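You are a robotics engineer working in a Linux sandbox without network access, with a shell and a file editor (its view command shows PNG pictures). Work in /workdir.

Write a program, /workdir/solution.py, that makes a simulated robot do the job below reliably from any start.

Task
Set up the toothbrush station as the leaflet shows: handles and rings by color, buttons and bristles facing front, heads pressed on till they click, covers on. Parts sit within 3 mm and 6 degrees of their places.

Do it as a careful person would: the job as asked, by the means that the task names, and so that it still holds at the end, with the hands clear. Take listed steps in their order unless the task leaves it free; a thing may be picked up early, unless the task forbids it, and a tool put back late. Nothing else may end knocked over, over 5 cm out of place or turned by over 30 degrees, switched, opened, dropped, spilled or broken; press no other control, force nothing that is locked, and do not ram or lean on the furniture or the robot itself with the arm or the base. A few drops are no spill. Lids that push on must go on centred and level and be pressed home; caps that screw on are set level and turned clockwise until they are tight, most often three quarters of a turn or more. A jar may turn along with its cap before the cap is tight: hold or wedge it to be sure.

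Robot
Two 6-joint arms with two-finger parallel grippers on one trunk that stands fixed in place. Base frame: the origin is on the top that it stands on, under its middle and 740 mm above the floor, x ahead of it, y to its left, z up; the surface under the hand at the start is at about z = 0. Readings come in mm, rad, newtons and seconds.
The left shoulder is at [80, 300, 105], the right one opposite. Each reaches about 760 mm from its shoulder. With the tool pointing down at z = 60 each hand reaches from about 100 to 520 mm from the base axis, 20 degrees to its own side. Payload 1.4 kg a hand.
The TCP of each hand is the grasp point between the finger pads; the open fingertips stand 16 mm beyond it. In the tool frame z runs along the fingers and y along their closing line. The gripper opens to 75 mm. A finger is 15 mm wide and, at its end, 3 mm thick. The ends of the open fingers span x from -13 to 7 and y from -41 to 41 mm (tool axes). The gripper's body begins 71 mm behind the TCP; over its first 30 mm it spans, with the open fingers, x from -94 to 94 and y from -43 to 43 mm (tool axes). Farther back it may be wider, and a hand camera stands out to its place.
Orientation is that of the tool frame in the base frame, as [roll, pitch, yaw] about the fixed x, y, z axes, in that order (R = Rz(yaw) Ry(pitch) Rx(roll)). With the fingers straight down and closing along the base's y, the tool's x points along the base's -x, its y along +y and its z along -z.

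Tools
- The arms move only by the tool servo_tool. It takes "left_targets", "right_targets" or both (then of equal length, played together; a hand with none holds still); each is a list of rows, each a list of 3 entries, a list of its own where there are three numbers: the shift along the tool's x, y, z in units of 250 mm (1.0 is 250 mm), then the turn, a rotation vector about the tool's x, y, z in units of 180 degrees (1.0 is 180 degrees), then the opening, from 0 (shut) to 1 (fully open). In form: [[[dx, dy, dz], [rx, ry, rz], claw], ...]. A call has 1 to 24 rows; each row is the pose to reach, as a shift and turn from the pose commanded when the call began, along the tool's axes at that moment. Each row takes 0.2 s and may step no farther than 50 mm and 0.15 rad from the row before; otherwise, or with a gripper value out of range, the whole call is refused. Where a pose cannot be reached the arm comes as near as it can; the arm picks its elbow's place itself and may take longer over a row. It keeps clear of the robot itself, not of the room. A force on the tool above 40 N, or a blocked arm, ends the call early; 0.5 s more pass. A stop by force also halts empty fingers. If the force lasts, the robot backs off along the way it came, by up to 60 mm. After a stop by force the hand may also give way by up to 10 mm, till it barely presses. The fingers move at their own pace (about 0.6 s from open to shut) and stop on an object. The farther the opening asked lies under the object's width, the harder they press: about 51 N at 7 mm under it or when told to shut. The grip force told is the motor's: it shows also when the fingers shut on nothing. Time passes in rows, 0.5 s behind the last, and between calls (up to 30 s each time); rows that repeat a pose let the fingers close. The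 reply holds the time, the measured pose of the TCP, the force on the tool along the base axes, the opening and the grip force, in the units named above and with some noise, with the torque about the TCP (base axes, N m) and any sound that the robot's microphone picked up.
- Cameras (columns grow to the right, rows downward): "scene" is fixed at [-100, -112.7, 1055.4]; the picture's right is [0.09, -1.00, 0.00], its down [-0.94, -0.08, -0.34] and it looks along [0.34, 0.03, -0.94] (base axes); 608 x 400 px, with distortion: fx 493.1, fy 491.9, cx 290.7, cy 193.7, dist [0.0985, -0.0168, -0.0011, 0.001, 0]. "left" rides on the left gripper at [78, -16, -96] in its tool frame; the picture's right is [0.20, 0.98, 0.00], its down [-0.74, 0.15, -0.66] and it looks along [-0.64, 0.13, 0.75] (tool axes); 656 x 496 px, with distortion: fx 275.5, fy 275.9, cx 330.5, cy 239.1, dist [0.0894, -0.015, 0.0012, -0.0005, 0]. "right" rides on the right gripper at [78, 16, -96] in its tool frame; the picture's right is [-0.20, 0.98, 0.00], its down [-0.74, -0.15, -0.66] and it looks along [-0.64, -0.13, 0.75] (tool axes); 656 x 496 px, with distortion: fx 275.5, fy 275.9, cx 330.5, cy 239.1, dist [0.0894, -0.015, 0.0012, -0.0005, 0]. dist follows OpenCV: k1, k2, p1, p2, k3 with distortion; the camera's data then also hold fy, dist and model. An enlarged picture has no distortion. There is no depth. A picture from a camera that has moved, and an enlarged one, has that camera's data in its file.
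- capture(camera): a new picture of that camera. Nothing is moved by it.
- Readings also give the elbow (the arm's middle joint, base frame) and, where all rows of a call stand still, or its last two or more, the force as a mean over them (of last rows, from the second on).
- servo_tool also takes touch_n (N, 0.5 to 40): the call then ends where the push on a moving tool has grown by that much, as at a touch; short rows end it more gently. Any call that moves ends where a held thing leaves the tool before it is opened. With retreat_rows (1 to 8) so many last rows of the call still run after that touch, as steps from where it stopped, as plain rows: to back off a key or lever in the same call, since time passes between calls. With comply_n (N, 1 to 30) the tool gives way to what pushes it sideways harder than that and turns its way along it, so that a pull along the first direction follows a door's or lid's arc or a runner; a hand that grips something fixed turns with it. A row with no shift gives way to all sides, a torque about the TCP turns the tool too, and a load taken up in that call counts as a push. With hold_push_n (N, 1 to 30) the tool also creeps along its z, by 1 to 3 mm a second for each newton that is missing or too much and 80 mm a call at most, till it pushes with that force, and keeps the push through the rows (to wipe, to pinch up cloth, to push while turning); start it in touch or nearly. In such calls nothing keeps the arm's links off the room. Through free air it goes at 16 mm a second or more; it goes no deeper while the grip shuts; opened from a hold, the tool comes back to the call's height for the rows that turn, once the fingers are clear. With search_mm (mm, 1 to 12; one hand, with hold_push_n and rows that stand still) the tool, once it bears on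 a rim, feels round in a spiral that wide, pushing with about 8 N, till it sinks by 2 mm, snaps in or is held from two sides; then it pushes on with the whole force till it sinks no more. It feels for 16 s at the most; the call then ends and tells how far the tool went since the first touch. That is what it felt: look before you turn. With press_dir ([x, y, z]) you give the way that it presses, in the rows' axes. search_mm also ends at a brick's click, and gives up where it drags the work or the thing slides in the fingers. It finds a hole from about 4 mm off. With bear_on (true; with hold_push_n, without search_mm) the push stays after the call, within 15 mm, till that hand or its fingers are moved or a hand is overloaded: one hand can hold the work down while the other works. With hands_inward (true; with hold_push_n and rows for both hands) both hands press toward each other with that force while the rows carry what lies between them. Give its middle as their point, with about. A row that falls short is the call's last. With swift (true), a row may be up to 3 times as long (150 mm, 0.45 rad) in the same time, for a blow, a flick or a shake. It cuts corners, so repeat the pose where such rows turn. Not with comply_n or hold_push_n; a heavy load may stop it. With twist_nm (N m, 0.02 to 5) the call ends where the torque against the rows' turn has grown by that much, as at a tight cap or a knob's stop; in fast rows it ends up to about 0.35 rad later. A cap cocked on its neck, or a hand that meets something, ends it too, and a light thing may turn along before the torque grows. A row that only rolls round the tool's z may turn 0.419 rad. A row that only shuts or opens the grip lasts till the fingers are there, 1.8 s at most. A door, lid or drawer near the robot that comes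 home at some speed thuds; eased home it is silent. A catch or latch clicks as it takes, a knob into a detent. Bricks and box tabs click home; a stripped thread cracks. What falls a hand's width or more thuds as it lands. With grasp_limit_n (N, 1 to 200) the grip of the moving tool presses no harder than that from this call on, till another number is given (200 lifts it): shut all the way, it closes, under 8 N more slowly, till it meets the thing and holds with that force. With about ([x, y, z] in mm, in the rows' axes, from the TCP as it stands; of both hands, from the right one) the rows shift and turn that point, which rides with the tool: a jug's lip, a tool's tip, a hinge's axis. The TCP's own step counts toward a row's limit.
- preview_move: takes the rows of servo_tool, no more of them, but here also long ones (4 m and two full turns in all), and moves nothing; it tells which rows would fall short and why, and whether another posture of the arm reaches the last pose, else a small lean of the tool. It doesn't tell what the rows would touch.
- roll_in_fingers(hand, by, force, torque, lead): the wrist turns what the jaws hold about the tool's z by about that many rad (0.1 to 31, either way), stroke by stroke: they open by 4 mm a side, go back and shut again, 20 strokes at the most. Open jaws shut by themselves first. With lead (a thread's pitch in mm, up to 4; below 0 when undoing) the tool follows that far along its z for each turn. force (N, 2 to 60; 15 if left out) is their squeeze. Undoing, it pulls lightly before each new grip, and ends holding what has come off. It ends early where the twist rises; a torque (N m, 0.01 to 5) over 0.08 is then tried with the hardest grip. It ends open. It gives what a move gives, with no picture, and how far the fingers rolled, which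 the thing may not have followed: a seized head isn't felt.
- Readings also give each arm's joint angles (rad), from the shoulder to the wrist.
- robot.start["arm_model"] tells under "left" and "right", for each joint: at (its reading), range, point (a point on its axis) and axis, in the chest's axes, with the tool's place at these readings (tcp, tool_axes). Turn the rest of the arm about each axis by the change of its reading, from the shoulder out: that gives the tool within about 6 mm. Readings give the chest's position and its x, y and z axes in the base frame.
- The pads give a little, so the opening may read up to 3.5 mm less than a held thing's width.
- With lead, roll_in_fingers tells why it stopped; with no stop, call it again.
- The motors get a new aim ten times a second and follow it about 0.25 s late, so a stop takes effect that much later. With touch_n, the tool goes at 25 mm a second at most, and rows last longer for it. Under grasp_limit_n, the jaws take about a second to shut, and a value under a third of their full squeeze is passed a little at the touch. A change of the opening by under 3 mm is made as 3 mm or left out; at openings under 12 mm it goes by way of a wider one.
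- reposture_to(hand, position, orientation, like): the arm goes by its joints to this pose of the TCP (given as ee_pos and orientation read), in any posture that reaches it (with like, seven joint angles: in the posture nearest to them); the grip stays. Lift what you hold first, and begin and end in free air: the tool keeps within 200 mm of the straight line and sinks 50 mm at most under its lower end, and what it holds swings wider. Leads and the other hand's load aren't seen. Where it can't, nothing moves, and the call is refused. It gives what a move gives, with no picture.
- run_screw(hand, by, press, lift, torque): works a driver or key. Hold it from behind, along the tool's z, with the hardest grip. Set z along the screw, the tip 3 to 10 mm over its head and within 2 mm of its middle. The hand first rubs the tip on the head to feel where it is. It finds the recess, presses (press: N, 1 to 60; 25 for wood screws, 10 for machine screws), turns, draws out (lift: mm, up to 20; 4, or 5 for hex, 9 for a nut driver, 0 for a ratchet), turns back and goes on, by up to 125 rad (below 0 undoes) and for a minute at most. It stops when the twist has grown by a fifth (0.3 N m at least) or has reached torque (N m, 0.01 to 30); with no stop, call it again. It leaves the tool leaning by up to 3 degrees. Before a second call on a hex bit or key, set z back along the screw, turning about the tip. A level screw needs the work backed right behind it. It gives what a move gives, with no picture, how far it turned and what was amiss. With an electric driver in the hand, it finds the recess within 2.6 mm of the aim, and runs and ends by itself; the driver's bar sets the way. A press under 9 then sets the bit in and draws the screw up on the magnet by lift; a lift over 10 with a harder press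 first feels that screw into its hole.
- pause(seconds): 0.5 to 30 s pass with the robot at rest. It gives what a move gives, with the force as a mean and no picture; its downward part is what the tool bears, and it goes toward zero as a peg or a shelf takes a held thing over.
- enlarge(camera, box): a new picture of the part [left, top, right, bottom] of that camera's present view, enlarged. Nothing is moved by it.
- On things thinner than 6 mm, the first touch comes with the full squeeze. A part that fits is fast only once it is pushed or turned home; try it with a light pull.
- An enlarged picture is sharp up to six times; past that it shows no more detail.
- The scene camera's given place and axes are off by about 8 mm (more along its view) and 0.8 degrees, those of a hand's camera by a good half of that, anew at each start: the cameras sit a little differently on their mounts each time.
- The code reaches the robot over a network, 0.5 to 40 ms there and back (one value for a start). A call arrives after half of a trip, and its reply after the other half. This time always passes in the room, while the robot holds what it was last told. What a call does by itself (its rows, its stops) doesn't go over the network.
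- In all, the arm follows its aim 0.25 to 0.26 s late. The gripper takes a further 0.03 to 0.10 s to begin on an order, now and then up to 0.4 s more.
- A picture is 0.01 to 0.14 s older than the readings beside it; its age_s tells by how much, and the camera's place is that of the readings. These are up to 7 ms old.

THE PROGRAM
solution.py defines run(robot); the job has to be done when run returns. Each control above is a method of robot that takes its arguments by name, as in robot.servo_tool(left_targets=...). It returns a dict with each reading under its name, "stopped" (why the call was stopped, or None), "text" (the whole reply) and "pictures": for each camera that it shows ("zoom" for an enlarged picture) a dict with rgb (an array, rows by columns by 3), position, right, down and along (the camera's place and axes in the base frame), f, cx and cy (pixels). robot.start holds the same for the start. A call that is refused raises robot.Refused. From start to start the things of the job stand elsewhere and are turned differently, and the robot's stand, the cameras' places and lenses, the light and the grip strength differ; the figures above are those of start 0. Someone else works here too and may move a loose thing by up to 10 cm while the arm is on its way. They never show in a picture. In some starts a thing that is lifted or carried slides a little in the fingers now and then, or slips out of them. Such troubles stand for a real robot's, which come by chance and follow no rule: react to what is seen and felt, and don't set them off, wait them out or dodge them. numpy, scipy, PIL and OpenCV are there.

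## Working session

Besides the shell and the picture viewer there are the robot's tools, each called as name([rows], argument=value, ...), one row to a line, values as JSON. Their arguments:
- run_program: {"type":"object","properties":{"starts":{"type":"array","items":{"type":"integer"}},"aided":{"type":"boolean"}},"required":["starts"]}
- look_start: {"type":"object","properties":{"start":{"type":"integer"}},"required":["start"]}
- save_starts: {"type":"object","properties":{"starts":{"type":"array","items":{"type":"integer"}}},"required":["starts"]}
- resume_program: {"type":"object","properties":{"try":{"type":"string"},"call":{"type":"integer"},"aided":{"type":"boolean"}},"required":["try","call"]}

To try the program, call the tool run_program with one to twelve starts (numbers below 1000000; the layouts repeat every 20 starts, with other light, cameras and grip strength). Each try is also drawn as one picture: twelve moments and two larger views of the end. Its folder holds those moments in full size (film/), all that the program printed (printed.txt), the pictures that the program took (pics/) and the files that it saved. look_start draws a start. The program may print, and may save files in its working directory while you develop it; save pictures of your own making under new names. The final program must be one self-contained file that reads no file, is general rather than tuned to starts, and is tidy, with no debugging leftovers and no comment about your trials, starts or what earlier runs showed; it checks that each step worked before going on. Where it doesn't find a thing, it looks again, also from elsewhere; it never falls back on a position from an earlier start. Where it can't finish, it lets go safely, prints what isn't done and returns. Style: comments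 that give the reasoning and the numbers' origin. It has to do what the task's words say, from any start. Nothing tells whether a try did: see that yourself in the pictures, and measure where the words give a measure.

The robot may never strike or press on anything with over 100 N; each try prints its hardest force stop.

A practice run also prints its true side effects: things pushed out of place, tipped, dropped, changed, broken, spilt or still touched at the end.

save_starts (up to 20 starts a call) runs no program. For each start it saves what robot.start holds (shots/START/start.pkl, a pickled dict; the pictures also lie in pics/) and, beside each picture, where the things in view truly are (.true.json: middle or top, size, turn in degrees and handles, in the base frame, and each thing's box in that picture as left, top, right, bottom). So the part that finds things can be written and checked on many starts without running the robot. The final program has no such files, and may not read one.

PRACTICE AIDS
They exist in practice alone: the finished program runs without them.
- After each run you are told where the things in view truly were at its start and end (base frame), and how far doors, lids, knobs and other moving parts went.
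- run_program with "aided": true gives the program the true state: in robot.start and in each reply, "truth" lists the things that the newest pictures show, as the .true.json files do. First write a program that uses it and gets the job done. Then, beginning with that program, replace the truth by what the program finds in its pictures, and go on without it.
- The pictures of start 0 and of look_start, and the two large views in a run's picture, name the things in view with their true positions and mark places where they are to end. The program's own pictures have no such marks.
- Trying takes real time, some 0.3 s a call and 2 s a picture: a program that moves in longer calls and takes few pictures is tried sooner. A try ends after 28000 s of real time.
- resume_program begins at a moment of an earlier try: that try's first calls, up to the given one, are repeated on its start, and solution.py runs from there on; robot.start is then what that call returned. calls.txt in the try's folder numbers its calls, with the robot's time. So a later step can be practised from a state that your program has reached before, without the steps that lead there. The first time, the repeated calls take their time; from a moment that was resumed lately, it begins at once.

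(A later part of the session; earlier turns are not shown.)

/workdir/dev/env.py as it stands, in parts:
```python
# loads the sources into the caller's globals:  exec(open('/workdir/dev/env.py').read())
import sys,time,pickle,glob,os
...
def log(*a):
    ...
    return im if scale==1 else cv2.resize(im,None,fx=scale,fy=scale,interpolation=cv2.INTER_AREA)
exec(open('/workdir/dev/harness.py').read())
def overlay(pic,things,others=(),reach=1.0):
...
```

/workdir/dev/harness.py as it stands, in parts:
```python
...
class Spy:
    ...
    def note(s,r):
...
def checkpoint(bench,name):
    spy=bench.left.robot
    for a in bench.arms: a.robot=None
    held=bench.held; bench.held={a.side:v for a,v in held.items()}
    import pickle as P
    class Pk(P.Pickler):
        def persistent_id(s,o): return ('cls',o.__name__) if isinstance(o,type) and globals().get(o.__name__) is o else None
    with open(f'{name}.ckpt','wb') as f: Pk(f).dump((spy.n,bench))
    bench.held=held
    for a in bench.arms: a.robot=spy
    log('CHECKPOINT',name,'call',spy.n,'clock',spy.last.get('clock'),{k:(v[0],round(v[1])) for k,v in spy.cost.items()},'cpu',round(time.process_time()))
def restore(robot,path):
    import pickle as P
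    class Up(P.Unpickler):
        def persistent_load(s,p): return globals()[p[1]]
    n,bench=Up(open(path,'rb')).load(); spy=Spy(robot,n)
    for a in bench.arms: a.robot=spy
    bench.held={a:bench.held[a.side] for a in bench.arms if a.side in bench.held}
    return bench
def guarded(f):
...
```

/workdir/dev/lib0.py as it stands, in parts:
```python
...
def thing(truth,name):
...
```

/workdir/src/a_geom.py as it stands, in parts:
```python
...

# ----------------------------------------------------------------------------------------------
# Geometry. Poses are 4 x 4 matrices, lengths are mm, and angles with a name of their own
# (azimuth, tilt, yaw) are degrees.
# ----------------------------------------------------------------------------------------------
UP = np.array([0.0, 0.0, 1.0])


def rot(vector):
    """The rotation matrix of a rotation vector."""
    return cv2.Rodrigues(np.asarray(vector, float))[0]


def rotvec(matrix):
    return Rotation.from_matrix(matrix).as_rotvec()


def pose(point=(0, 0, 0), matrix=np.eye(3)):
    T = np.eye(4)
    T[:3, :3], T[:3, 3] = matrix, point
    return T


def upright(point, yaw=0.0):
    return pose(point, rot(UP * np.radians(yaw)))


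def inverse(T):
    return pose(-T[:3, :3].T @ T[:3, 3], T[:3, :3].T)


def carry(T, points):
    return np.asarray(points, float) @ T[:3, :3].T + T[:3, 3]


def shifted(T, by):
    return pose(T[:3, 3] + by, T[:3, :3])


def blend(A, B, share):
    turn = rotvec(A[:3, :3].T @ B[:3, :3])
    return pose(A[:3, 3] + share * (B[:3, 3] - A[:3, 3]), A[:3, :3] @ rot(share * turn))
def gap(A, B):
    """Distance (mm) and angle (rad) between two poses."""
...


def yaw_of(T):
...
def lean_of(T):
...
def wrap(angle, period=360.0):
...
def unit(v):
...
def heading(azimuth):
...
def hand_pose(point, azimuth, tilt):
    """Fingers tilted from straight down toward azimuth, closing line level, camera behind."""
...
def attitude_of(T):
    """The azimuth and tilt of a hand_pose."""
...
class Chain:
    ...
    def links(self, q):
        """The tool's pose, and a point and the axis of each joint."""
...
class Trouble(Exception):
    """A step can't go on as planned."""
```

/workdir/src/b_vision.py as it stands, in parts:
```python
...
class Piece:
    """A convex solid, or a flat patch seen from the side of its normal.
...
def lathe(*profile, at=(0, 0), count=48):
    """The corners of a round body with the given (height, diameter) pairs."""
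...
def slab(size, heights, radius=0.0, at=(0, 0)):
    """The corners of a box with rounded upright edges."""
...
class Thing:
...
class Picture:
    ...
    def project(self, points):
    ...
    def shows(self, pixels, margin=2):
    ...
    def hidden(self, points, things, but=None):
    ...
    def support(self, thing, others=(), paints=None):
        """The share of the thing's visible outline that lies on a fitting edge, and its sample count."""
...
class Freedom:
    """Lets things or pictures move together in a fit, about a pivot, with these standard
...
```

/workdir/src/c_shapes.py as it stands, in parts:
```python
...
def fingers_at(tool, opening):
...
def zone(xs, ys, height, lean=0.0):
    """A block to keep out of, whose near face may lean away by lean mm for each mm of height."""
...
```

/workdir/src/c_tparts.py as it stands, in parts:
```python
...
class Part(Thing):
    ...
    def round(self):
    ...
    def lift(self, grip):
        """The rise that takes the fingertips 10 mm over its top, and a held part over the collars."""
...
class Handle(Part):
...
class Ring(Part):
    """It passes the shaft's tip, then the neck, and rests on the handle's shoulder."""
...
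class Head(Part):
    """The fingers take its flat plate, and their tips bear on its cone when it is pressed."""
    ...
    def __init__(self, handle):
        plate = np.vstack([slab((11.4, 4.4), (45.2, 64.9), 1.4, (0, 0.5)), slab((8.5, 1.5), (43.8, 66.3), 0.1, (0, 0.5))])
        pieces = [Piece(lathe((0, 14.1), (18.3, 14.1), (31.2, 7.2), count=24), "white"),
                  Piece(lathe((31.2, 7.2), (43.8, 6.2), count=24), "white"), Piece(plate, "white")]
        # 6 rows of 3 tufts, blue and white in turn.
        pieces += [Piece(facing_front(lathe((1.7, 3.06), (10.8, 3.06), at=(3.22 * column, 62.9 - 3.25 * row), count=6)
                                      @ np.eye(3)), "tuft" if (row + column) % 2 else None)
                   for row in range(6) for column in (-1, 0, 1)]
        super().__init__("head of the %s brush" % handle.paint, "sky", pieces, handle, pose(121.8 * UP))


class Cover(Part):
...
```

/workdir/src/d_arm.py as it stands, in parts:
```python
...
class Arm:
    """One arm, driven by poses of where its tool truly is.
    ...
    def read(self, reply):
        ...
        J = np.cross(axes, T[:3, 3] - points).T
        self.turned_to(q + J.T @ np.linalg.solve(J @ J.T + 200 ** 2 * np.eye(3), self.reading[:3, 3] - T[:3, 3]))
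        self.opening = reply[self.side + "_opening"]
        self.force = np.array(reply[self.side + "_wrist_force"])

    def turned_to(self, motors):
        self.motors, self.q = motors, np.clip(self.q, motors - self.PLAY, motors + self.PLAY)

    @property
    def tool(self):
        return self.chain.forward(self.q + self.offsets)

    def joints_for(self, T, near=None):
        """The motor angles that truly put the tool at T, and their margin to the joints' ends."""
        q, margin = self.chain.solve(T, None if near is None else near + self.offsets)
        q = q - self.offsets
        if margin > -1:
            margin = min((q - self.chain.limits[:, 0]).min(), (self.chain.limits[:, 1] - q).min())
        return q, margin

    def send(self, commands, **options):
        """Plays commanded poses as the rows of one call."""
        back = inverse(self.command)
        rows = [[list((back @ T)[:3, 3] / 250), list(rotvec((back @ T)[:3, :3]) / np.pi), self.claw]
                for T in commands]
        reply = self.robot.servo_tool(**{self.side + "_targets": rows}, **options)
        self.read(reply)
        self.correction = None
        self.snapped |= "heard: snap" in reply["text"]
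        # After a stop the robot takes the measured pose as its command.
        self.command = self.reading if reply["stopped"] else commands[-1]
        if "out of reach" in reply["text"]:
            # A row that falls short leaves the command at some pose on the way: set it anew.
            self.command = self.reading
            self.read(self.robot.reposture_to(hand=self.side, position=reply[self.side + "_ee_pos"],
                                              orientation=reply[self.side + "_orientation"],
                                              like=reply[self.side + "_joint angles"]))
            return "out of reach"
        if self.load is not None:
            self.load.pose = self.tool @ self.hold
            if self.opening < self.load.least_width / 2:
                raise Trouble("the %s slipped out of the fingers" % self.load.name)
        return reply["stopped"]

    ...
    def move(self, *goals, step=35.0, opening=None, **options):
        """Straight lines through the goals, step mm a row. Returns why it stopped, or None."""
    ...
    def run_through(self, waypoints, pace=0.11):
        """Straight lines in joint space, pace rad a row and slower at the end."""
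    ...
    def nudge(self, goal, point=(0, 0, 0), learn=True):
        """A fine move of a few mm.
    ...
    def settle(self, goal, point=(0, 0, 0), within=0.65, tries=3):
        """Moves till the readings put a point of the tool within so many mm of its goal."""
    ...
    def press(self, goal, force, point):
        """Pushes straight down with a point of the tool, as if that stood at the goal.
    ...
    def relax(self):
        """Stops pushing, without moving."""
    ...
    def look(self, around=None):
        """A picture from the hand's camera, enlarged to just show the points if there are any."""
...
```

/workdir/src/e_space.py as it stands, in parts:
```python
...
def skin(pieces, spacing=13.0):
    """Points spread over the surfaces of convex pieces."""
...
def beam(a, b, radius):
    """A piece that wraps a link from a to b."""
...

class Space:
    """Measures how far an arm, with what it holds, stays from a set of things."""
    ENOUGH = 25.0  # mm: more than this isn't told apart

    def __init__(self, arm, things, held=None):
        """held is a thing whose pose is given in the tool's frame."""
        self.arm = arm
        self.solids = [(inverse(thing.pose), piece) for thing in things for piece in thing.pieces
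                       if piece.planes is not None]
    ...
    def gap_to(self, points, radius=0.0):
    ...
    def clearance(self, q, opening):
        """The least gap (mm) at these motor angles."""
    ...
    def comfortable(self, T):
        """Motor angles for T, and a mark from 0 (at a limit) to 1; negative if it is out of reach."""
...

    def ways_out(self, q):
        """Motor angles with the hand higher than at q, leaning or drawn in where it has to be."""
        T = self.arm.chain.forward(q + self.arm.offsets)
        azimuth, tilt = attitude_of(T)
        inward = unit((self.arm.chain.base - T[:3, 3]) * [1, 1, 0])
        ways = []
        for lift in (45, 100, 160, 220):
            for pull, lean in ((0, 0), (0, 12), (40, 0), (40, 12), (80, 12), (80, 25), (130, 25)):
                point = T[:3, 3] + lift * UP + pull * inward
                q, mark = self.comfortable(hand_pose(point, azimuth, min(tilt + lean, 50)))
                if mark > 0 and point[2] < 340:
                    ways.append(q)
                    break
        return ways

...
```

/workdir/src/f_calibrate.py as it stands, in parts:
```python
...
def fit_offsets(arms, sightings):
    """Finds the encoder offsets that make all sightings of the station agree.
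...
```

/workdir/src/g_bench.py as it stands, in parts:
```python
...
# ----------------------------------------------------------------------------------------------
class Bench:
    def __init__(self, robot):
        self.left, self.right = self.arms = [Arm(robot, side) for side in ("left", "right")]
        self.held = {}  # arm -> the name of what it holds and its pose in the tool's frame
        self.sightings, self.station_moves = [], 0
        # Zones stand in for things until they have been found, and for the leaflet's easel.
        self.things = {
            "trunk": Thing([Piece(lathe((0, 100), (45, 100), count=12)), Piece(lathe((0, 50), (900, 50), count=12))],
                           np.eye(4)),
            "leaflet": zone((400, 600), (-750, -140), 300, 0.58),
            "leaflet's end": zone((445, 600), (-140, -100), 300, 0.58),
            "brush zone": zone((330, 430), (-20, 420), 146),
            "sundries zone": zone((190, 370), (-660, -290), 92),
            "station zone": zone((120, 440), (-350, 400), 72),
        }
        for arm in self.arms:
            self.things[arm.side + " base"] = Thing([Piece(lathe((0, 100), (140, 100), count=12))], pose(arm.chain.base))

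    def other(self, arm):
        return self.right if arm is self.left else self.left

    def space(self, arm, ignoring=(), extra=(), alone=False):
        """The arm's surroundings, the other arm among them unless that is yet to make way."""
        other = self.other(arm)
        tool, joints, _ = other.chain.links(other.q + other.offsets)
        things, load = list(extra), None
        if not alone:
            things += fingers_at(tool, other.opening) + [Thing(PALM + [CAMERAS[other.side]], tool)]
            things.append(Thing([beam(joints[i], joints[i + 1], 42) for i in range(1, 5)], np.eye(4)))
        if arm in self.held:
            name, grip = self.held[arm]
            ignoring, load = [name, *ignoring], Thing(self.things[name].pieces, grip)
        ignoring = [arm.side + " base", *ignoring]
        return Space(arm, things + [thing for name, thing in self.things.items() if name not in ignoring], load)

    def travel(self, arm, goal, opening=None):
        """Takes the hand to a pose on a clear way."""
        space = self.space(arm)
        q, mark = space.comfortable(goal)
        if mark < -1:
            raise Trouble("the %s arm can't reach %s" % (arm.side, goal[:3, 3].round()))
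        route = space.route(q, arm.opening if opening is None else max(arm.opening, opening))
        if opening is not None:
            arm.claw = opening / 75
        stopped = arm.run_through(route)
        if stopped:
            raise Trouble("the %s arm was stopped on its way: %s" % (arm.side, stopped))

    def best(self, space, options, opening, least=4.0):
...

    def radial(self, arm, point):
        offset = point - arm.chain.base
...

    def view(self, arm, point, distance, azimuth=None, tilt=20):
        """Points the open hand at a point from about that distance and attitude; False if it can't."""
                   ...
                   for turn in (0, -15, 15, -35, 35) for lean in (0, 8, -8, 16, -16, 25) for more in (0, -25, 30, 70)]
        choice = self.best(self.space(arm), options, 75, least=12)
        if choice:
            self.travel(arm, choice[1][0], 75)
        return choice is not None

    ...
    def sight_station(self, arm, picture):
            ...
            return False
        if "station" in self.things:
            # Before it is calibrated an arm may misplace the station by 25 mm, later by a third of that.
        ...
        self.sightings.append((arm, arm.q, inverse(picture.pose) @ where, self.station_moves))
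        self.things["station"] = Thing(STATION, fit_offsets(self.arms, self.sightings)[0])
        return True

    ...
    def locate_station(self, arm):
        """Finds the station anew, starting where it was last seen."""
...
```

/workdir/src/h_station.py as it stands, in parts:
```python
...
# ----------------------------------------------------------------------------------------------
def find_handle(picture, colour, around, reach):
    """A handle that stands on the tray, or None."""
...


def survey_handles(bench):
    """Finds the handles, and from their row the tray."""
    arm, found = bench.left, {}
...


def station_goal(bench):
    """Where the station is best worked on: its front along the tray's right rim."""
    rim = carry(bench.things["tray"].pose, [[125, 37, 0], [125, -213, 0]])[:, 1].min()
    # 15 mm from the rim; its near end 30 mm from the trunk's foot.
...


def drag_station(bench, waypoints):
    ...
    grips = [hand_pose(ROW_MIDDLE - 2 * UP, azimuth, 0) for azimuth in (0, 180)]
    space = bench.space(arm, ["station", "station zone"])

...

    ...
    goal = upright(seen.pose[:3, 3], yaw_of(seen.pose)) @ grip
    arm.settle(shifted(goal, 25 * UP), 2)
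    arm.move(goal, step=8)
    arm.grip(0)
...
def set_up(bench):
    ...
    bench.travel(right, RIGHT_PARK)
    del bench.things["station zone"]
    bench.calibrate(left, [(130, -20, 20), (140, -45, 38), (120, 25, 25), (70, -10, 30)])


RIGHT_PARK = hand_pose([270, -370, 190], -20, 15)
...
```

```bash
cd /workdir; python3 - <<'EOF'
def sub(path,a,b,count=1):
    s=open(path).read(); assert a in s,(path,a); open(path,'w').write(s.replace(a,b,count))
sub('src/c_tparts.py','''at=(3.22 * column, 62.9 - 3.25 * row), count=6)
                                      @ np.eye(3)), "tuft"''','''at=(3.22 * column, 62.9 - 3.25 * row), count=12)),
                         "tuft"''')
sub('src/c_tparts.py','(1.7, 3.06), (10.8, 3.06)','(1.7, 2.95), (10.8, 2.95)')
s=open('src/g_bench.py').read()
i=s.index('class Bench'); j=s.index('    def radial')
s=s[:i]+'''class Bench:
    def __init__(self, robot):
        self.left, self.right = self.arms = [Arm(robot, side) for side in ("left", "right")]
        self.sightings, self.station_moves = [], 0
        self.station, self.tray = Thing(STATION, None), Thing(TRAY, None)
        self.handles = [Handle(colour, self.station) for colour in COLOURS]
        self.rings = [Ring(handle) for handle in self.handles]
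        self.heads = [Head(handle) for handle in self.handles]
        self.covers = [Cover(head) for head in self.heads]
        self.parts = self.handles + self.rings + self.heads + self.covers  # in the leaflet's order
        # Zones stand in for things until they have been found, and for the leaflet's easel.
        self.zones = {
            "trunk": Thing([Piece(lathe((0, 100), (45, 100), count=12)), Piece(lathe((0, 50), (900, 50), count=12))],
                           np.eye(4)),
            "leaflet": zone((400, 600), (-750, -140), 300, 0.58),
            "leaflet's end": zone((445, 600), (-140, -100), 300, 0.58),
            "brushes": zone((330, 430), (-20, 420), 146),
            "sundries": zone((190, 370), (-660, -290), 92),
            "station": zone((120, 440), (-350, 400), 72),
        }

    @property
    def things(self):
        """What has been found."""
        return [thing for thing in [self.station, self.tray] + self.parts if thing.pose is not None]

    def stack(self, part):
        """The seated parts of the brush to which a part belongs, or of the insert."""
        def root(member):
            return member if member.carrier is self.station else root(member.carrier)
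        return [other for other in self.parts if other.seated and other is not part and root(other) is root(part)]

    def other(self, arm):
        return self.right if arm is self.left else self.left

    def space(self, arm, ignoring=(), extra=(), alone=False):
        """The arm's surroundings, the other arm among them unless that is yet to make way."""
        other = self.other(arm)
        things = self.things + list(self.zones.values()) + list(extra)
        things.append(Thing([Piece(lathe((0, 100), (140, 100), count=12))], pose(other.chain.base)))
        if not alone:
            tool, joints, _ = other.chain.links(other.q + other.offsets)
            things += fingers_at(tool, other.opening) + [Thing(PALM + [CAMERAS[other.side]], tool)]
            things.append(Thing([beam(joints[i], joints[i + 1], 42) for i in range(1, 5)], np.eye(4)))
        load = None if arm.load is None or arm.load in ignoring else Thing(arm.load.pieces, arm.hold)
        return Space(arm, [thing for thing in things if thing not in [arm.load, *ignoring]], load)

    def travel(self, arm, goal, opening=None):
        """Takes the hand to a pose on a clear way."""
        space = self.space(arm)
        q, mark = space.comfortable(goal)
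        if mark < -1:
            raise Trouble("the %s arm can't reach %s" % (arm.side, goal[:3, 3].round()))
        route = space.route(q, arm.opening if opening is None else max(arm.opening, opening))
        if opening is not None:
            arm.claw = min(1.0, opening / 75)
        stopped = arm.run_through(route)
        if stopped:
            raise Trouble("the %s arm was stopped on its way: %s" % (arm.side, stopped))

'''+s[j:]
s=s.replace('''        choice = self.best(self.space(arm), options, 75, least=12)
''','''        choice = self.space(arm).best(options, 75, least=12)
''')
s=s.replace('''self.travel(arm, choice[1][0], 75)
        return choice is not None''','''self.travel(arm, choice.poses[0], 75)
        return choice is not None''')
s=s.replace('''    @property
    def station(self):
        return self.things["station"]

''','')
s=s.replace('''        if "station" in self.things:''','''        if self.station.pose is not None:''')
s=s.replace('''        self.things["station"] = Thing(STATION, fit_offsets(self.arms, self.sightings)[0])
        return True''','''        where = fit_offsets(self.arms, self.sightings)[0]
        for part in self.parts:
            if part.seated:
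                part.pose = where @ inverse(self.station.pose) @ part.pose
        self.station.pose = where
        return True''')
open('src/g_bench.py','w').write(s)

sub('src/e_space.py','''class Space:''','''Choice = collections.namedtuple("Choice", "mark poses note")


class Space:''')
sub('src/e_space.py','''    def ways_out''','''    def best(self, options, opening, least=4.0):
        """Of (cost, poses) or (cost, poses, note) options, the one whose poses are the easiest to reach
        and the clearest, or None if none keeps least mm clear."""
        winner, top = None, -np.inf
        for cost, poses, *note in sorted(options, key=lambda option: option[0]):
            if 2 - cost <= top:
                break
            comfort, clear = 1.0, 18.0
            for T in poses:
                q, mark = self.comfortable(T)
                comfort = min(comfort, mark)
                clear = min(clear, self.clearance(q, opening)) if mark > 0 else 0
                if clear < least or comfort + clear / 18 - cost <= top:
                    break
            else:
                top = comfort + clear / 18 - cost
                winner = Choice(top, poses, note[0] if note else None)
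        return winner

    def ways_out''')

s=open('src/h_station.py').read()
i=s.index('def find_handle'); j=s.index('def station_goal')
s=s[:i]+'''def survey_brushes(bench):
    """Finds the handles, from their row the tray, and then what else stands on it."""
    arm = bench.left
    for point, azimuth in (((370, 190), -10), ((370, 110), -20), ((360, 280), 0), ((370, 190), -45), ((370, 190), 25)):
        missing = [handle for handle in bench.handles if handle.pose is None]
        if missing and bench.view(arm, np.array([*point, 50.0]), 190, azimuth, 28):
            scan(bench, arm, missing, (380, 190), 220)
    feet = [handle.pose[:3, 3] for handle in bench.handles if handle.pose is not None]
    if len(feet) < 4:
        raise Trouble("the handles can't be found")
    feet = np.array(sorted(feet, key=lambda foot: -foot[1]))
    row = feet[3] - feet[0]
    tray = bench.tray.pose = upright(feet.mean(0) * [1, 1, 0], np.degrees(np.arctan2(row[1], row[0])))
    # Bins and cloths stand some way past the tray's left rim.
    bench.zones["bins"] = Thing([Piece(slab((300, 400), (0, 150), at=(-335, -60)))], tray)
    bench.zones["brushes"] = Thing([Piece(slab((200, 16), (0, 71), at=(0, -64))),
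                                    Piece(slab((250, 130), (0, 35), at=(0, -150)))], tray)


def survey_small_parts(bench):
    """Finds the rings, covers and heads, so that the hand can keep clear of them."""
    arm = bench.left
    for place, turn in (((0, -115), 0), ((0, -30), 0), ((-70, -90), 20), ((70, -90), -20), ((0, -190), 40)):
        missing = [part for part in bench.rings + bench.covers + bench.heads if part.pose is None]
        point = carry(bench.tray.pose, [*place, 20])
        if missing and bench.view(arm, point, 140, yaw_of(bench.tray.pose) + 85 + turn, 15):
            scan(bench, arm, missing, carry(bench.tray.pose, [0, -110, 0]), 190)
    del bench.zones["brushes"]


'''+s[j:]
s=s.replace('bench.things["tray"].pose','bench.tray.pose').replace('["station", "station zone"]','[station, bench.zones.get("station")]')
s=s.replace('    survey_handles(bench)\n','    survey_brushes(bench)\n').replace('del bench.things["station zone"]','del bench.zones["station"]')
s=s.replace('''(70, -10, 30)])
''','''(70, -10, 30)])
    survey_small_parts(bench)
''')
s=s.replace("    arm.settle(shifted(goal, 25 * UP), 2)\n","    arm.settle(shifted(goal, 25 * UP), within=2)\n")
open('src/h_station.py','w').write(s)

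open('src/g_find.py','w').write('''

# ----------------------------------------------------------------------------------------------
# Finding parts
# ----------------------------------------------------------------------------------------------
def cube(middle, half):
    return middle + half * np.array(list(itertools.product((-1, 1), repeat=3)))


def extent(pieces, where, margin=0.0):
    corners = np.vstack([piece.corners for piece in pieces])
    low, high = corners.min(0) - margin, corners.max(0) + margin
    return carry(where, cube((low + high) / 2, (high - low) / 2))


def narrowing(doubt):
    """The reaches of a fit's rounds for a thing that may be doubt mm off."""
    return [reach for reach in (12, 9, 6, 4) if reach <= 1.3 * doubt] + [2.5, 1.5, 0.8, 0.6]


def blob_middle(part, where):
    return carry(where, np.mean(part.blob.heights) * UP + part.blob.ahead * FRONT)


def candidates(picture, part, around, reach, known):
    """Places at which a part may stand, leaving out the patches that known things account for."""
    diameter, heights, hole, _ = part.blob
    places = [place + TRAY_FLOOR * UP for _, place in
              picture.spots(part.paint, diameter, np.add(heights, TRAY_FLOOR), around, reach, hole)[:12]]
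    parts = [thing for thing in known if isinstance(thing, Part)]
    return [place for place in places if not picture.hidden(place + np.mean(heights) * UP[None], parts)[0]
            and all(np.linalg.norm((other.pose[:3, 3] - place)[:2]) > 15 for other in parts)]


def identify(picture, part, place, known):
    """Fits a part that stands about at a place, turned any way. Returns its support and pose."""
    sight = place - picture.eye
    toward = np.degrees(np.arctan2(sight[1], sight[0])) - 90
    best = 0.0, None
    for turn in [0] if part.round else sorted(range(-part.period // 2 + 30, part.period // 2 + 1, 30), key=abs)[:7]:
        seen = Thing(part.pieces, upright(place, toward + turn) @ pose(-part.blob.ahead * FRONT))
        fit([(picture, seen)], [Freedom(seen, (8, 8, 2), (0.6, 0.6, 15))], narrowing(part.blob.diameter / 2.6), known)
        share, count = picture.support(seen, known)
        if share > best[0] and count > 35:
            best = share, seen.pose
        if best[0] > 0.9 or best[0] < 0.25 and turn:
            break
    return best


def scan(bench, arm, wanted, around, reach, standard=0.62, picture=None):
    """Looks for parts from where the arm stands: patches of their paint in a wide picture, each then
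    checked in an enlarged one. Returns the parts that weren't found."""
    picture, missing, tried = picture or arm.look(), list(wanted), set()
    for part in wanted:
        known = [thing for thing in bench.things if thing not in missing]
        for place in candidates(picture, part, around, reach, known)[:4]:
            if (type(part), part.paint, *place) not in tried:
                tried.add((type(part), part.paint, *place))
                close = arm.look(extent(part.pieces, pose(place), 14))
                share, where = identify(close, part, place, known)
                log('  scan',part.name,place[:2],round(share,2),where is not None and (where[:3,3],round(yaw_of(where))),close.n)
                if share > standard:
                    part.pose = where
                    missing.remove(part)
                    break
    return missing


def search(bench, part, standard):
    """Finds a part anew: from over the place where it was last seen, then from round about."""
    arm = bench.left
    last = carry(bench.tray.pose, [0, -100, 0]) if part.pose is None else part.pose[:3, 3] * [1, 1, 0]
    for shift, turn in (((25, 0), 0), ((25, -70), -25), ((25, 70), 25), ((110, 0), 0), ((-60, 0), 35), ((25, 0), -60)):
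        point = last + [*shift, 20]
        if bench.view(arm, point, 110 + part.height / 2, bench.radial(arm, point) + turn, 18):
            if not scan(bench, arm, [part], last, 170, standard):
                return
    raise Trouble("the %s can't be found" % part.name)


def examine(bench, arm, part, doubt):
    """Refines the pose of a part that is within doubt mm of where it is thought to be. Returns its support."""
    picture = arm.look(extent(part.pieces, part.pose, doubt + 2))
    seen, others = Thing(part.pieces, part.pose), [thing for thing in bench.things if thing is not part]
    if arm.load is part:
        freedom = in_fingers(arm, seen, doubt)
    else:
        freedom = Freedom(seen, (doubt, doubt, 2), (0.8, 0.8, 1.5 * doubt))
    fit([(picture, seen)], [freedom], narrowing(doubt), others)
    share = picture.support(seen, others)[0]
    log('  examine',part.name,seen.pose[:3,3],round(yaw_of(seen.pose),1),round(lean_of(seen.pose),1),'moved',freedom.moved[:3],np.degrees(freedom.moved[3:]),round(share,2),picture.n)
    if share > 0.45:
        part.pose = seen.pose
        if arm.load is part:
            arm.hold = inverse(arm.tool) @ part.pose
    return share


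def in_fingers(arm, thing, doubt):
    """How a held thing can move: hardly along the closing line, and it turns most easily round that."""
    return Freedom(thing, (doubt, 0.3 + doubt / 5, doubt), (doubt, 2 * doubt, doubt), arm.tool[:3, 3], arm.tool[:3, :3])


def check_neighbours(bench, arm, part):
    """Finds again the loose parts near a part that are no longer where they were."""
    picture, gone = arm.look(), []
    for other in bench.parts:
        if other is part or other.seated or other.pose is None or gap(other.pose, part.pose)[0] > 200:
            continue
        middle = blob_middle(other, other.pose)
        points = cube(middle, other.blob.diameter / 2 + 3)
        rest = [thing for thing in bench.things if thing is not other]
        if picture.shows(picture.project(points), 10).all() and not picture.hidden(points[1::2], rest).any():
            diameter, heights, hole, _ = other.blob
            spots = picture.spots(other.paint, diameter, np.add(heights, other.pose[2, 3]), middle, 24, hole)
            if all(np.linalg.norm((place - middle)[:2]) > 12 for _, place in spots):
                gone.append(other)
    if gone:
        log('  gone',[other.name for other in gone],picture.n)
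        scan(bench, arm, gone, part.pose[:3, 3], 200, picture=picture)
''')

open('src/i_moves.py','w').write('''

# ----------------------------------------------------------------------------------------------
# Taking a part
# ----------------------------------------------------------------------------------------------
SPARE = 18.0  # mm by which the fingers open wider than the part


def best_turn(space, part, where, grip, rise, facing):
    """The best way to have a grip on a part at a pose, or at one that looks the same, and rise mm over it."""
    options = []
    for alike in part.alike(where):
        T = alike @ grip.pose
        off = abs(wrap(attitude_of(T)[0] - facing))
        if off < 125:
            options.append((off / 120, [T, shifted(T, rise * UP)], alike))
    return space.best(options, grip.width + SPARE)


def fitting_grips(bench, part):
    """The grips with which the left hand can seat a part, each with its best choice of the seat's turn."""
    space = bench.space(bench.left, [part] + bench.stack(part), alone=True)
    choices = [(grip, best_turn(space, part, part.place, grip, part.entries[0] + 20, yaw_of(bench.station.pose) + 90))
               for grip in part.grips() if grip.cost < 1.2]
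    return [(grip, choice) for grip, choice in choices if choice]


def plan(bench, part, where, grips):
    """The best of the fitting grips for a part that stands at a pose: (mark, grip, pose, place), or None."""
    space, facing = bench.space(bench.left, [part], alone=True), bench.radial(bench.left, where[:3, 3])
    best = None
    for grip, there in sorted(grips, key=lambda entry: entry[0].cost - entry[1].mark):
        if best is None or 2 + there.mark - grip.cost > best[0]:
            here = best_turn(space, part, where, grip, part.lift(grip), facing)
            if here and (best is None or here.mark + there.mark - grip.cost > best[0]):
                best = here.mark + there.mark - grip.cost, grip, here.note, there.note
    return best


def grasp(bench, arm, part, grip, standard):
    """Comes down on a part, looking twice on the way in case it has been moved, and shuts the fingers."""
    def over(height):
        return shifted(upright(part.pose[:3, 3], yaw_of(part.pose)) @ grip.pose, height * UP)

    top = over(part.lift(grip))
    bench.travel(arm, top, grip.width + SPARE)
    check_neighbours(bench, arm, part)
    if examine(bench, arm, part, 7) < standard:
        raise Lost("the %s isn't where it was" % part.name)
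    space = bench.space(arm, [part] + bench.stack(part))
    if space.best([(0, [over(0), over(20)])], grip.width + SPARE, least=1) is None:
        raise Trouble("the %s can't be reached from this side" % part.name)
    arm.move(over(part.lift(grip) - 10), over(14), step=18)
    if examine(bench, arm, part, 3) < standard:
        arm.move(top, step=18)
        raise Lost("the %s isn't where it was" % part.name)
    arm.move(over(0), step=7)
    arm.settle(over(0), within=0.9, tries=2)
    arm.grip(0, grasp_limit_n=part.squeeze)
    log('  gripped',round(arm.opening,1),over(0)[:3,3]-arm.tool[:3,3],attitude_of(arm.tool))
    # The pads give by about 1 mm.
    if abs(arm.opening + 1 - grip.width) > 2.5:
        arm.grip(grip.width + SPARE)
        arm.move(top, step=18)
        raise Lost("the fingers missed the %s" % part.name)
    # The fingers centre it between them.
    arm.load, arm.hold = part, inverse(arm.tool) @ part.pose
    arm.hold[1, 3] = 0


def take(bench, arm, part, grip, standard):
    grasp(bench, arm, part, grip, standard)
    arm.move(shifted(arm.tool, 26 * UP), shifted(arm.tool, 42 * UP), step=9)
    examine(bench, arm, part, 3)


def let_go(arm):
    """Opens the fingers and draws them back along their length."""
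    part = arm.load
    arm.relax()
    arm.grip(min(75, arm.opening + SPARE))
    back = unit(UP - arm.tool[:3, 2])
    arm.move(shifted(arm.tool, 8 * back), shifted(arm.tool, 55 * back), step=14)
    return part


def set_down(bench, arm, where):
    """Stands the held part at a pose."""
    part = arm.load
    bench.travel(arm, shifted(where @ inverse(arm.hold), 45 * UP))
    examine(bench, arm, part, 3)
    goal = where @ inverse(arm.hold)
    arm.move(shifted(goal, 5 * UP), step=12)
    arm.settle(shifted(goal, 4 * UP), arm.hold[:3, 3], 1.5, 1)
    # The arm's heights are 2 mm uncertain; that much too deep presses with 1 N.
    arm.nudge(shifted(goal, -2.5 * UP), arm.hold[:3, 3], learn=False)
    let_go(arm)
    part.pose = upright([*part.pose[:2, 3], where[2, 3]], yaw_of(part.pose))


def free_places(bench, part):
    """Poses at which a part could stand for a while, on the tray or on the table beside the station."""
    others = bench.space(bench.left, [part], alone=True)
    points = skin(part.pieces, 9) + 3 * UP
    spots = [carry(bench.tray.pose, [x, y, TRAY_FLOOR]) for x in (0, -30, 30, -60, 60) for y in (-90, -65, -115, -140)]
    for spot, yaw in itertools.product(spots, (0, -30, 30, -60, 60, -90, 90)):
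        where = upright(spot, yaw_of(bench.tray.pose) + yaw)
        if others.gap_to(carry(where, points)) > 15:
            yield where


def restage(bench, arm, part, grips, standard):
    """Stands a part where, and turned so that, the left hand can take it with a fitting grip."""
    space, facing = bench.space(arm, [part], alone=True), bench.radial(arm, part.pose[:3, 3])
    picks = [(grip, best_turn(space, part, part.pose, grip, part.lift(grip), facing)) for grip in part.grips()]
    picks = sorted(((grip, here) for grip, here in picks if here), key=lambda entry: entry[0].cost - entry[1].mark)
    best = None
    for where in free_places(bench, part):
        onward = plan(bench, part, where, grips)
        for grip, here in picks[:12] if onward else ():
            there = best_turn(space, part, where, grip, 45, bench.radial(arm, where[:3, 3]))
            if there:
                mark = onward[0] + here.mark + there.mark - grip.cost
                if best is None or mark > best[0]:
                    best = mark, grip, here.note, there.note
                break
        if best and best[0] > 5:
            break
    if best is None:
        raise Trouble("the %s can't be gripped where it stands" % part.name)
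    _, grip, part.pose, where = best
    log('  restage',part.name,round(best[0],1),attitude_of(grip.pose),where[:3,3],yaw_of(where))
    take(bench, arm, part, grip, standard)
    set_down(bench, arm, where)


def fetch(bench, part, standard):
    """Gets a part into the left hand, with a grip that can seat it."""
    grips = fitting_grips(bench, part)
    if not grips:
        raise Trouble("the place of the %s is out of reach" % part.name)
    # Heads are all alike, and so are covers: the one that is easiest to take will do.
    twins = [other for other in bench.parts if type(other) is type(part) and other.paint == part.paint
             and not other.seated and other.pose is not None]
    plans = [plan(bench, twin, twin.pose, grips) for twin in twins]
    best = max(range(len(twins)), key=lambda i: plans[i][0] if plans[i] else -9 - (twins[i] is not part))
    part.pose, twins[best].pose, chosen = twins[best].pose, part.pose, plans[best]
    if chosen is None:
        restage(bench, bench.left, part, grips, standard)
        chosen = plan(bench, part, part.pose, grips)
        if chosen is None:
            raise Trouble("the %s can't be gripped where it stands" % part.name)
    _, grip, part.pose, place = chosen
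    log('  plan',round(chosen[0],2),attitude_of(grip.pose),attitude_of(place@grip.pose))
    part.seat = inverse(part.carrier.pose) @ place
    take(bench, bench.left, part, grip, standard)


# ----------------------------------------------------------------------------------------------
# Seating a part. The left hand holds it, and the right one lends its camera.
# ----------------------------------------------------------------------------------------------
def underlay(bench, part):
    """What shows where a part's place is."""
    return bench.stack(part) or [bench.station]


def watch(bench, part, working):
    """Posts the right camera where it sees a part's way onto its place aslant to the left hand's
    pose working. Returns False if the place isn't where it was."""
    arm = bench.right
    points = carry(part.place, np.outer([part.entries[-1] - 12, part.entries[0] + 15], UP))
    middle = points.mean(0)
    hand = fingers_at(working, 45) + [Thing(PALM + [CAMERAS["left"]], working)]
    blockers = [other for other in bench.parts if other.seated and other not in bench.stack(part)]
    facing = attitude_of(working)[0]

    def serves(T):
        lens = copy.copy(arm.lens)
        lens.pose, lens.hand = T @ arm.mount, fingers_at(T, 75) + [Thing(PALM, T)]
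        sight = middle - lens.eye
        aslant = abs(wrap(np.degrees(np.arctan2(sight[1], sight[0])) - facing, 180))
        return (aslant > 28 and np.linalg.norm(sight) < 360 and lens.shows(lens.project(points), 40).all()
                and not lens.hidden(cube(middle, np.array([6, 6, 12])), blockers).any())

    space = bench.space(arm, extra=hand + [Thing(PALM, shifted(working, 45 * UP))])
    if not (serves(arm.tool) and space.clearance(arm.q, 75) > 15):
        options = []
        for aslant, rise, distance, tilt, turn in itertools.product(
                (45, -45, 35, -35, 55, -55), (22, 32), (260, 300, 340), (20, 32, 44), (0, -25, 25)):
            azimuth = facing + 180 + aslant
            eye = middle + distance * (np.sin(np.radians(rise)) * UP - np.cos(np.radians(rise)) * heading(azimuth))
            T = hand_pose(eye, azimuth + turn, tilt) @ pose(-arm.mount[:3, 3])
            if abs(wrap(azimuth + turn - bench.radial(arm, T[:3, 3]))) < 100 and serves(T):
                cost = abs(abs(aslant) - 45) / 40 + (distance - 260) / 200 + (rise - 22) / 50 + abs(turn) / 250
                options.append((cost, [T]))
        choice = space.best(options, 75, least=15)
        log('  post',len(options),choice and (round(choice.mark,2),choice.poses[0][:3,3],attitude_of(choice.poses[0])))
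        bench.travel(arm, choice.poses[0] if choice else RIGHT_PARK, 75)
        if choice is None:
            return True
    # The two arms disagree by some millimetres: what the left one knows of the place settles that.
    arm.correction, under = None, underlay(bench, part)
    picture = arm.look(cube(middle - 20 * UP, 45))
    before, freedom = picture.pose, Freedom(picture, 6, 0.5, middle)
    fit([(picture, thing) for thing in under], [freedom], narrowing(9), bench.things)
    arm.correction = picture.pose @ inverse(before)
    share = max(picture.support(thing, bench.things)[0] for thing in under)
    log('  watch',freedom.moved[:3],round(share,2),picture.n)
    return share > 0.45


def measure(bench, part, points, doubt, loose):
    """Finds a part and what lies under it in enlarged pictures of the points.

    The station with all on it may be doubt mm off, and the part loose mm. Returns their supports."""
    arm, right = bench.arms
    pictures = [arm.look(points)]
    stack, under, middle = bench.stack(part), underlay(bench, part), points.mean(0)
    fixed = [bench.station] + [other for other in bench.parts if other.seated and other is not part]
    freedoms = [in_fingers(arm, part, loose) if arm.load is part else Freedom(part, loose, loose),
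                Freedom(fixed, doubt, 0.1, middle)]
    if stack:
        # A handle has 2 degrees of play in its socket.
        freedoms.append(Freedom(stack, 0.3, (1, 1, 2), stack[0].pose[:3, 3]))
    if right.correction is not None:
        pictures.append(right.look(points))
        pictures[1].hand += pictures[0].hand
        freedoms.append(Freedom(pictures[1], doubt, 0.3, middle))
    before = pictures[-1].pose
    fit([(picture, thing) for picture in pictures for thing in [part] + under], freedoms,
        narrowing(max(doubt, loose)), bench.things)
    if right.correction is not None:
        right.correction = pictures[1].pose @ inverse(before) @ right.correction
    if arm.load is part:
        arm.hold = inverse(arm.tool) @ part.pose
    shares = [[picture.support(thing, bench.things)[0] for picture in pictures] for thing in [part] + under]
    off = inverse(part.place) @ part.pose
    log('  measure',off[:3,3],np.degrees(rotvec(off[:3,:3])),'moved',*[f.moved[:3].round(1) for f in freedoms],np.round(shares,2).tolist(),pictures[0].n)
    return max(shares[0]), np.max(shares[1:])


def offset(part):
    """How far a part's foot is beside its place and over it."""
    foot = carry(inverse(part.place), part.pose[:3, 3])
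    return np.linalg.norm(foot[:2]), foot[2]


def hand_for(arm, height):
    """The hand's pose that has its part so high over its place."""
    return arm.load.place @ pose(height * UP) @ inverse(arm.hold)


def bring(bench, part):
    """Carries the held part over its place."""
    arm = bench.left
    for _ in range(3):
        if watch(bench, part, hand_for(arm, 0)):
            bench.travel(arm, hand_for(arm, part.entries[0] + 18))
            place = cube(carry(part.place, (part.entries[0] - 10) * UP), 22)
            if measure(bench, part, np.vstack([place, extent(part.pieces, part.pose, 4)]), 4, 3)[1] > 0.45:
                return
            arm.move(shifted(arm.tool, 25 * UP))
        bench.locate_station(bench.right)
    raise Trouble("the place of the %s can't be made out" % part.name)


def thread(bench, part, entry):
    """Centres the held part 3 mm over an entry and lowers it past that. False if it keeps catching."""
    arm = bench.left
    for _ in range(4):
        for _ in range(3):
            arm.settle(hand_for(arm, entry + 3), arm.hold[:3, 3])
            measure(bench, part, cube(carry(part.place, entry * UP), np.array([16, 16, 22])), 1.5, 0.7)
            if offset(part)[0] < 1.0 and offset(part)[1] < entry + 6:
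                break
        # 6 mm of lead press with 3 N, too little to harm anything if the part does catch.
        arm.nudge(hand_for(arm, entry - 6), arm.hold[:3, 3], learn=False)
        log('  thread',entry,np.round(offset(part),1),arm.force)
        if offset(part)[1] < entry - 3:
            return True
    return False


def push_home(bench, part):
    arm = bench.left
    arm.snapped = False
    arm.move(hand_for(arm, 1), step=5, force=np.zeros(3))
    log('  down',np.round(offset(part),1),arm.force)
    goal = hand_for(arm, -1)
    for force in part.pushes:
        arm.press(goal, force, arm.hold[:3, 3])
        log('  press',force,carry(inverse(part.place),part.pose[:3,3]),arm.force,round(arm.opening,1),arm.snapped)
        if arm.snapped:
            break
    arm.relax()


def square_up(bench, part):
    """Turns the seated part, still held, till it faces the way the station does."""
    arm = bench.left
    for _ in range(3):
        measure(bench, part, extent(part.pieces, part.pose, 8), 1.5, 2)
        askew = wrap(yaw_of(part.pose) - yaw_of(bench.station.pose), part.period)
        log('  askew',round(askew,1))
        if part.round or abs(askew) < 1.5:
            return
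        turn = pose(part.pose[:3, 3]) @ upright((0, 0, 0), -askew) @ pose(-part.pose[:3, 3])
        arm.move(turn @ arm.tool, step=4, force=-2 * UP, point=arm.hold[:3, 3])


def seat(bench, part):
    arm = bench.left
    bring(bench, part)
    for entry in part.entries:
        if not thread(bench, part, entry):
            arm.move(hand_for(arm, part.entries[0] + 18), step=8)
            raise Trouble("the %s doesn't go onto its place" % part.name)
    push_home(bench, part)
    square_up(bench, part)
    let_go(arm)
    measure(bench, part, extent(part.pieces, part.pose, 12), 2, 2)
    part.seated = True
''')
sub('src/a_geom.py','''    """A step can't go on as planned."""
''','''    """A step can't go on as planned."""


class Lost(Trouble):
    """A part has to be looked for."""
''')
sub('src/d_arm.py','raise Trouble("the %s slipped out of the fingers" % self.load.name)','''part, self.load = self.load, None
                raise Lost("the %s slipped out of the fingers" % part.name)''')
s=open('dev/harness.py').read()
s=s.replace("    held=bench.held; bench.held={a.side:v for a,v in held.items()}\n","").replace("    bench.held=held\n","").replace("    bench.held={a:bench.held[a.side] for a in bench.arms if a.side in bench.held}\n","")
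s+='''
def report(bench,part):
    """truth of a part against its carrier (aided runs)"""
    seen=getattr(bench.left.robot,'seen',None)
    if seen:
        near=[t for t in seen if np.linalg.norm(np.array(t['centre'][:2])-part.pose[:2,3])<30 or 'station' in t['name']]
        log('  TRUTH',[(t['name'].split()[-1],*[round(v) for v in t['centre']],round(t['yaw']),t['tilt']) for t in near])
'''
open('dev/harness.py','w').write(s)
EOF
cat > solution.py <<'EOF'
exec(open('/workdir/dev/env.py').read())
@guarded
def run(robot):
    bench=Bench(Spy(robot)); set_up(bench); checkpoint(bench,'setup')
    for part in bench.parts: log(part.name, part.pose is not None and (part.pose[:3,3],round(yaw_of(part.pose))))
    for part in bench.parts[0::4]:
        log('PART',part.name)
        fetch(bench,part,0.6); seat(bench,part); report(bench,part); checkpoint(bench,type(part).__name__)
EOF
python3 -c "exec(open('/workdir/dev/env.py').read())"; cat dev/dry.py; ls src
```

```text
exec(open('/workdir/dev/env.py').read())
class Rb: pass
rb=Rb(); rb.start=pickle.load(open('shots/0/start.pkl','rb')); b=Bench(rb)
for a,T in ((b.left,LEFT_PARK),(b.right,RIGHT_PARK)):
    t=time.time(); sp=b.space(a); q,m=sp.comfortable(T); print(q,m,sp.clearance(q,75),sp.clearance(a.q,75),time.time()-t)
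a_geom.py
b_vision.py
c_shapes.py
c_tparts.py
d_arm.py
e_space.py
f_calibrate.py
g_bench.py
g_find.py
h_station.py
i_moves.py
```

run_program(starts=[0], aided=true)

```text
start 0: the program ran to its end; ended at 303 s after 229 calls; force stops 0; side effects: none; picture: runs/021_start0/film.png
truly, at the start (base frame, mm): toothbrush station middle [306.0, -97.0, 18.0], turned -84.0 degrees; drip insert middle [236.0, -435.0, 12.0], turned -101.0 degrees; rinsing tumbler middle [318.0, -518.0, 40.0], turned -101.0 degrees; travel toothpaste middle [345.0, -385.0, 47.0], turned -101.0 degrees; floss pot middle [332.0, -450.0, 21.0], turned -101.0 degrees; blue brush handle middle [403.0, 160.0, 74.0], turned -90.0 degrees; blue name ring middle [282.0, 220.0, 9.0], turned -90.0 degrees; bristle cover middle [222.0, 265.0, 19.0], turned 28.0 degrees; pink brush handle middle [403.0, 280.0, 74.0], turned -90.0 degrees; pink name ring middle [282.0, 100.0, 9.0], turned -90.0 degrees; bristle cover middle [225.0, 220.0, 19.0], turned -90.0 degrees; green brush handle middle [403.0, 100.0, 74.0], turned -90.0 degrees; green name ring middle [282.0, 280.0, 9.0], turned -90.0 degrees; bristle cover middle [225.0, 160.0, 19.0], turned -90.0 degrees; orange brush handle middle [403.0, 220.0, 74.0], turned -90.0 degrees; orange name ring middle [282.0, 160.0, 9.0], turned -90.0 degrees
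truly, at the end (base frame, mm): toothbrush station middle [211.0, -18.0, 18.0], turned 177.0 degrees; drip insert middle [236.0, -435.0, 12.0], turned -101.0 degrees; rinsing tumbler middle [318.0, -518.0, 40.0], turned -101.0 degrees; travel toothpaste middle [345.0, -385.0, 47.0], turned -101.0 degrees; floss pot middle [332.0, -450.0, 21.0], turned -101.0 degrees; blue brush handle middle [305.0, -60.0, 82.0], turned 176.0 degrees; blue name ring middle [305.0, -60.0, 129.0], turned -164.0 degrees; bristle cover middle [222.0, 265.0, 19.0], turned 28.0 degrees; pink brush handle middle [403.0, 280.0, 74.0], turned -90.0 degrees; pink name ring middle [282.0, 100.0, 9.0], turned -90.0 degrees; bristle cover middle [225.0, 220.0, 19.0], turned -90.0 degrees; green brush handle middle [403.0, 100.0, 74.0], turned -90.0 degrees; green name ring middle [282.0, 280.0, 9.0], turned -90.0 degrees; bristle cover middle [306.0, -57.0, 188.0], turned 176.0 degrees; orange brush handle middle [403.0, 220.0, 74.0], turned -90.0 degrees; orange name ring middle [282.0, 160.0, 9.0], turned -90.0 degrees
```

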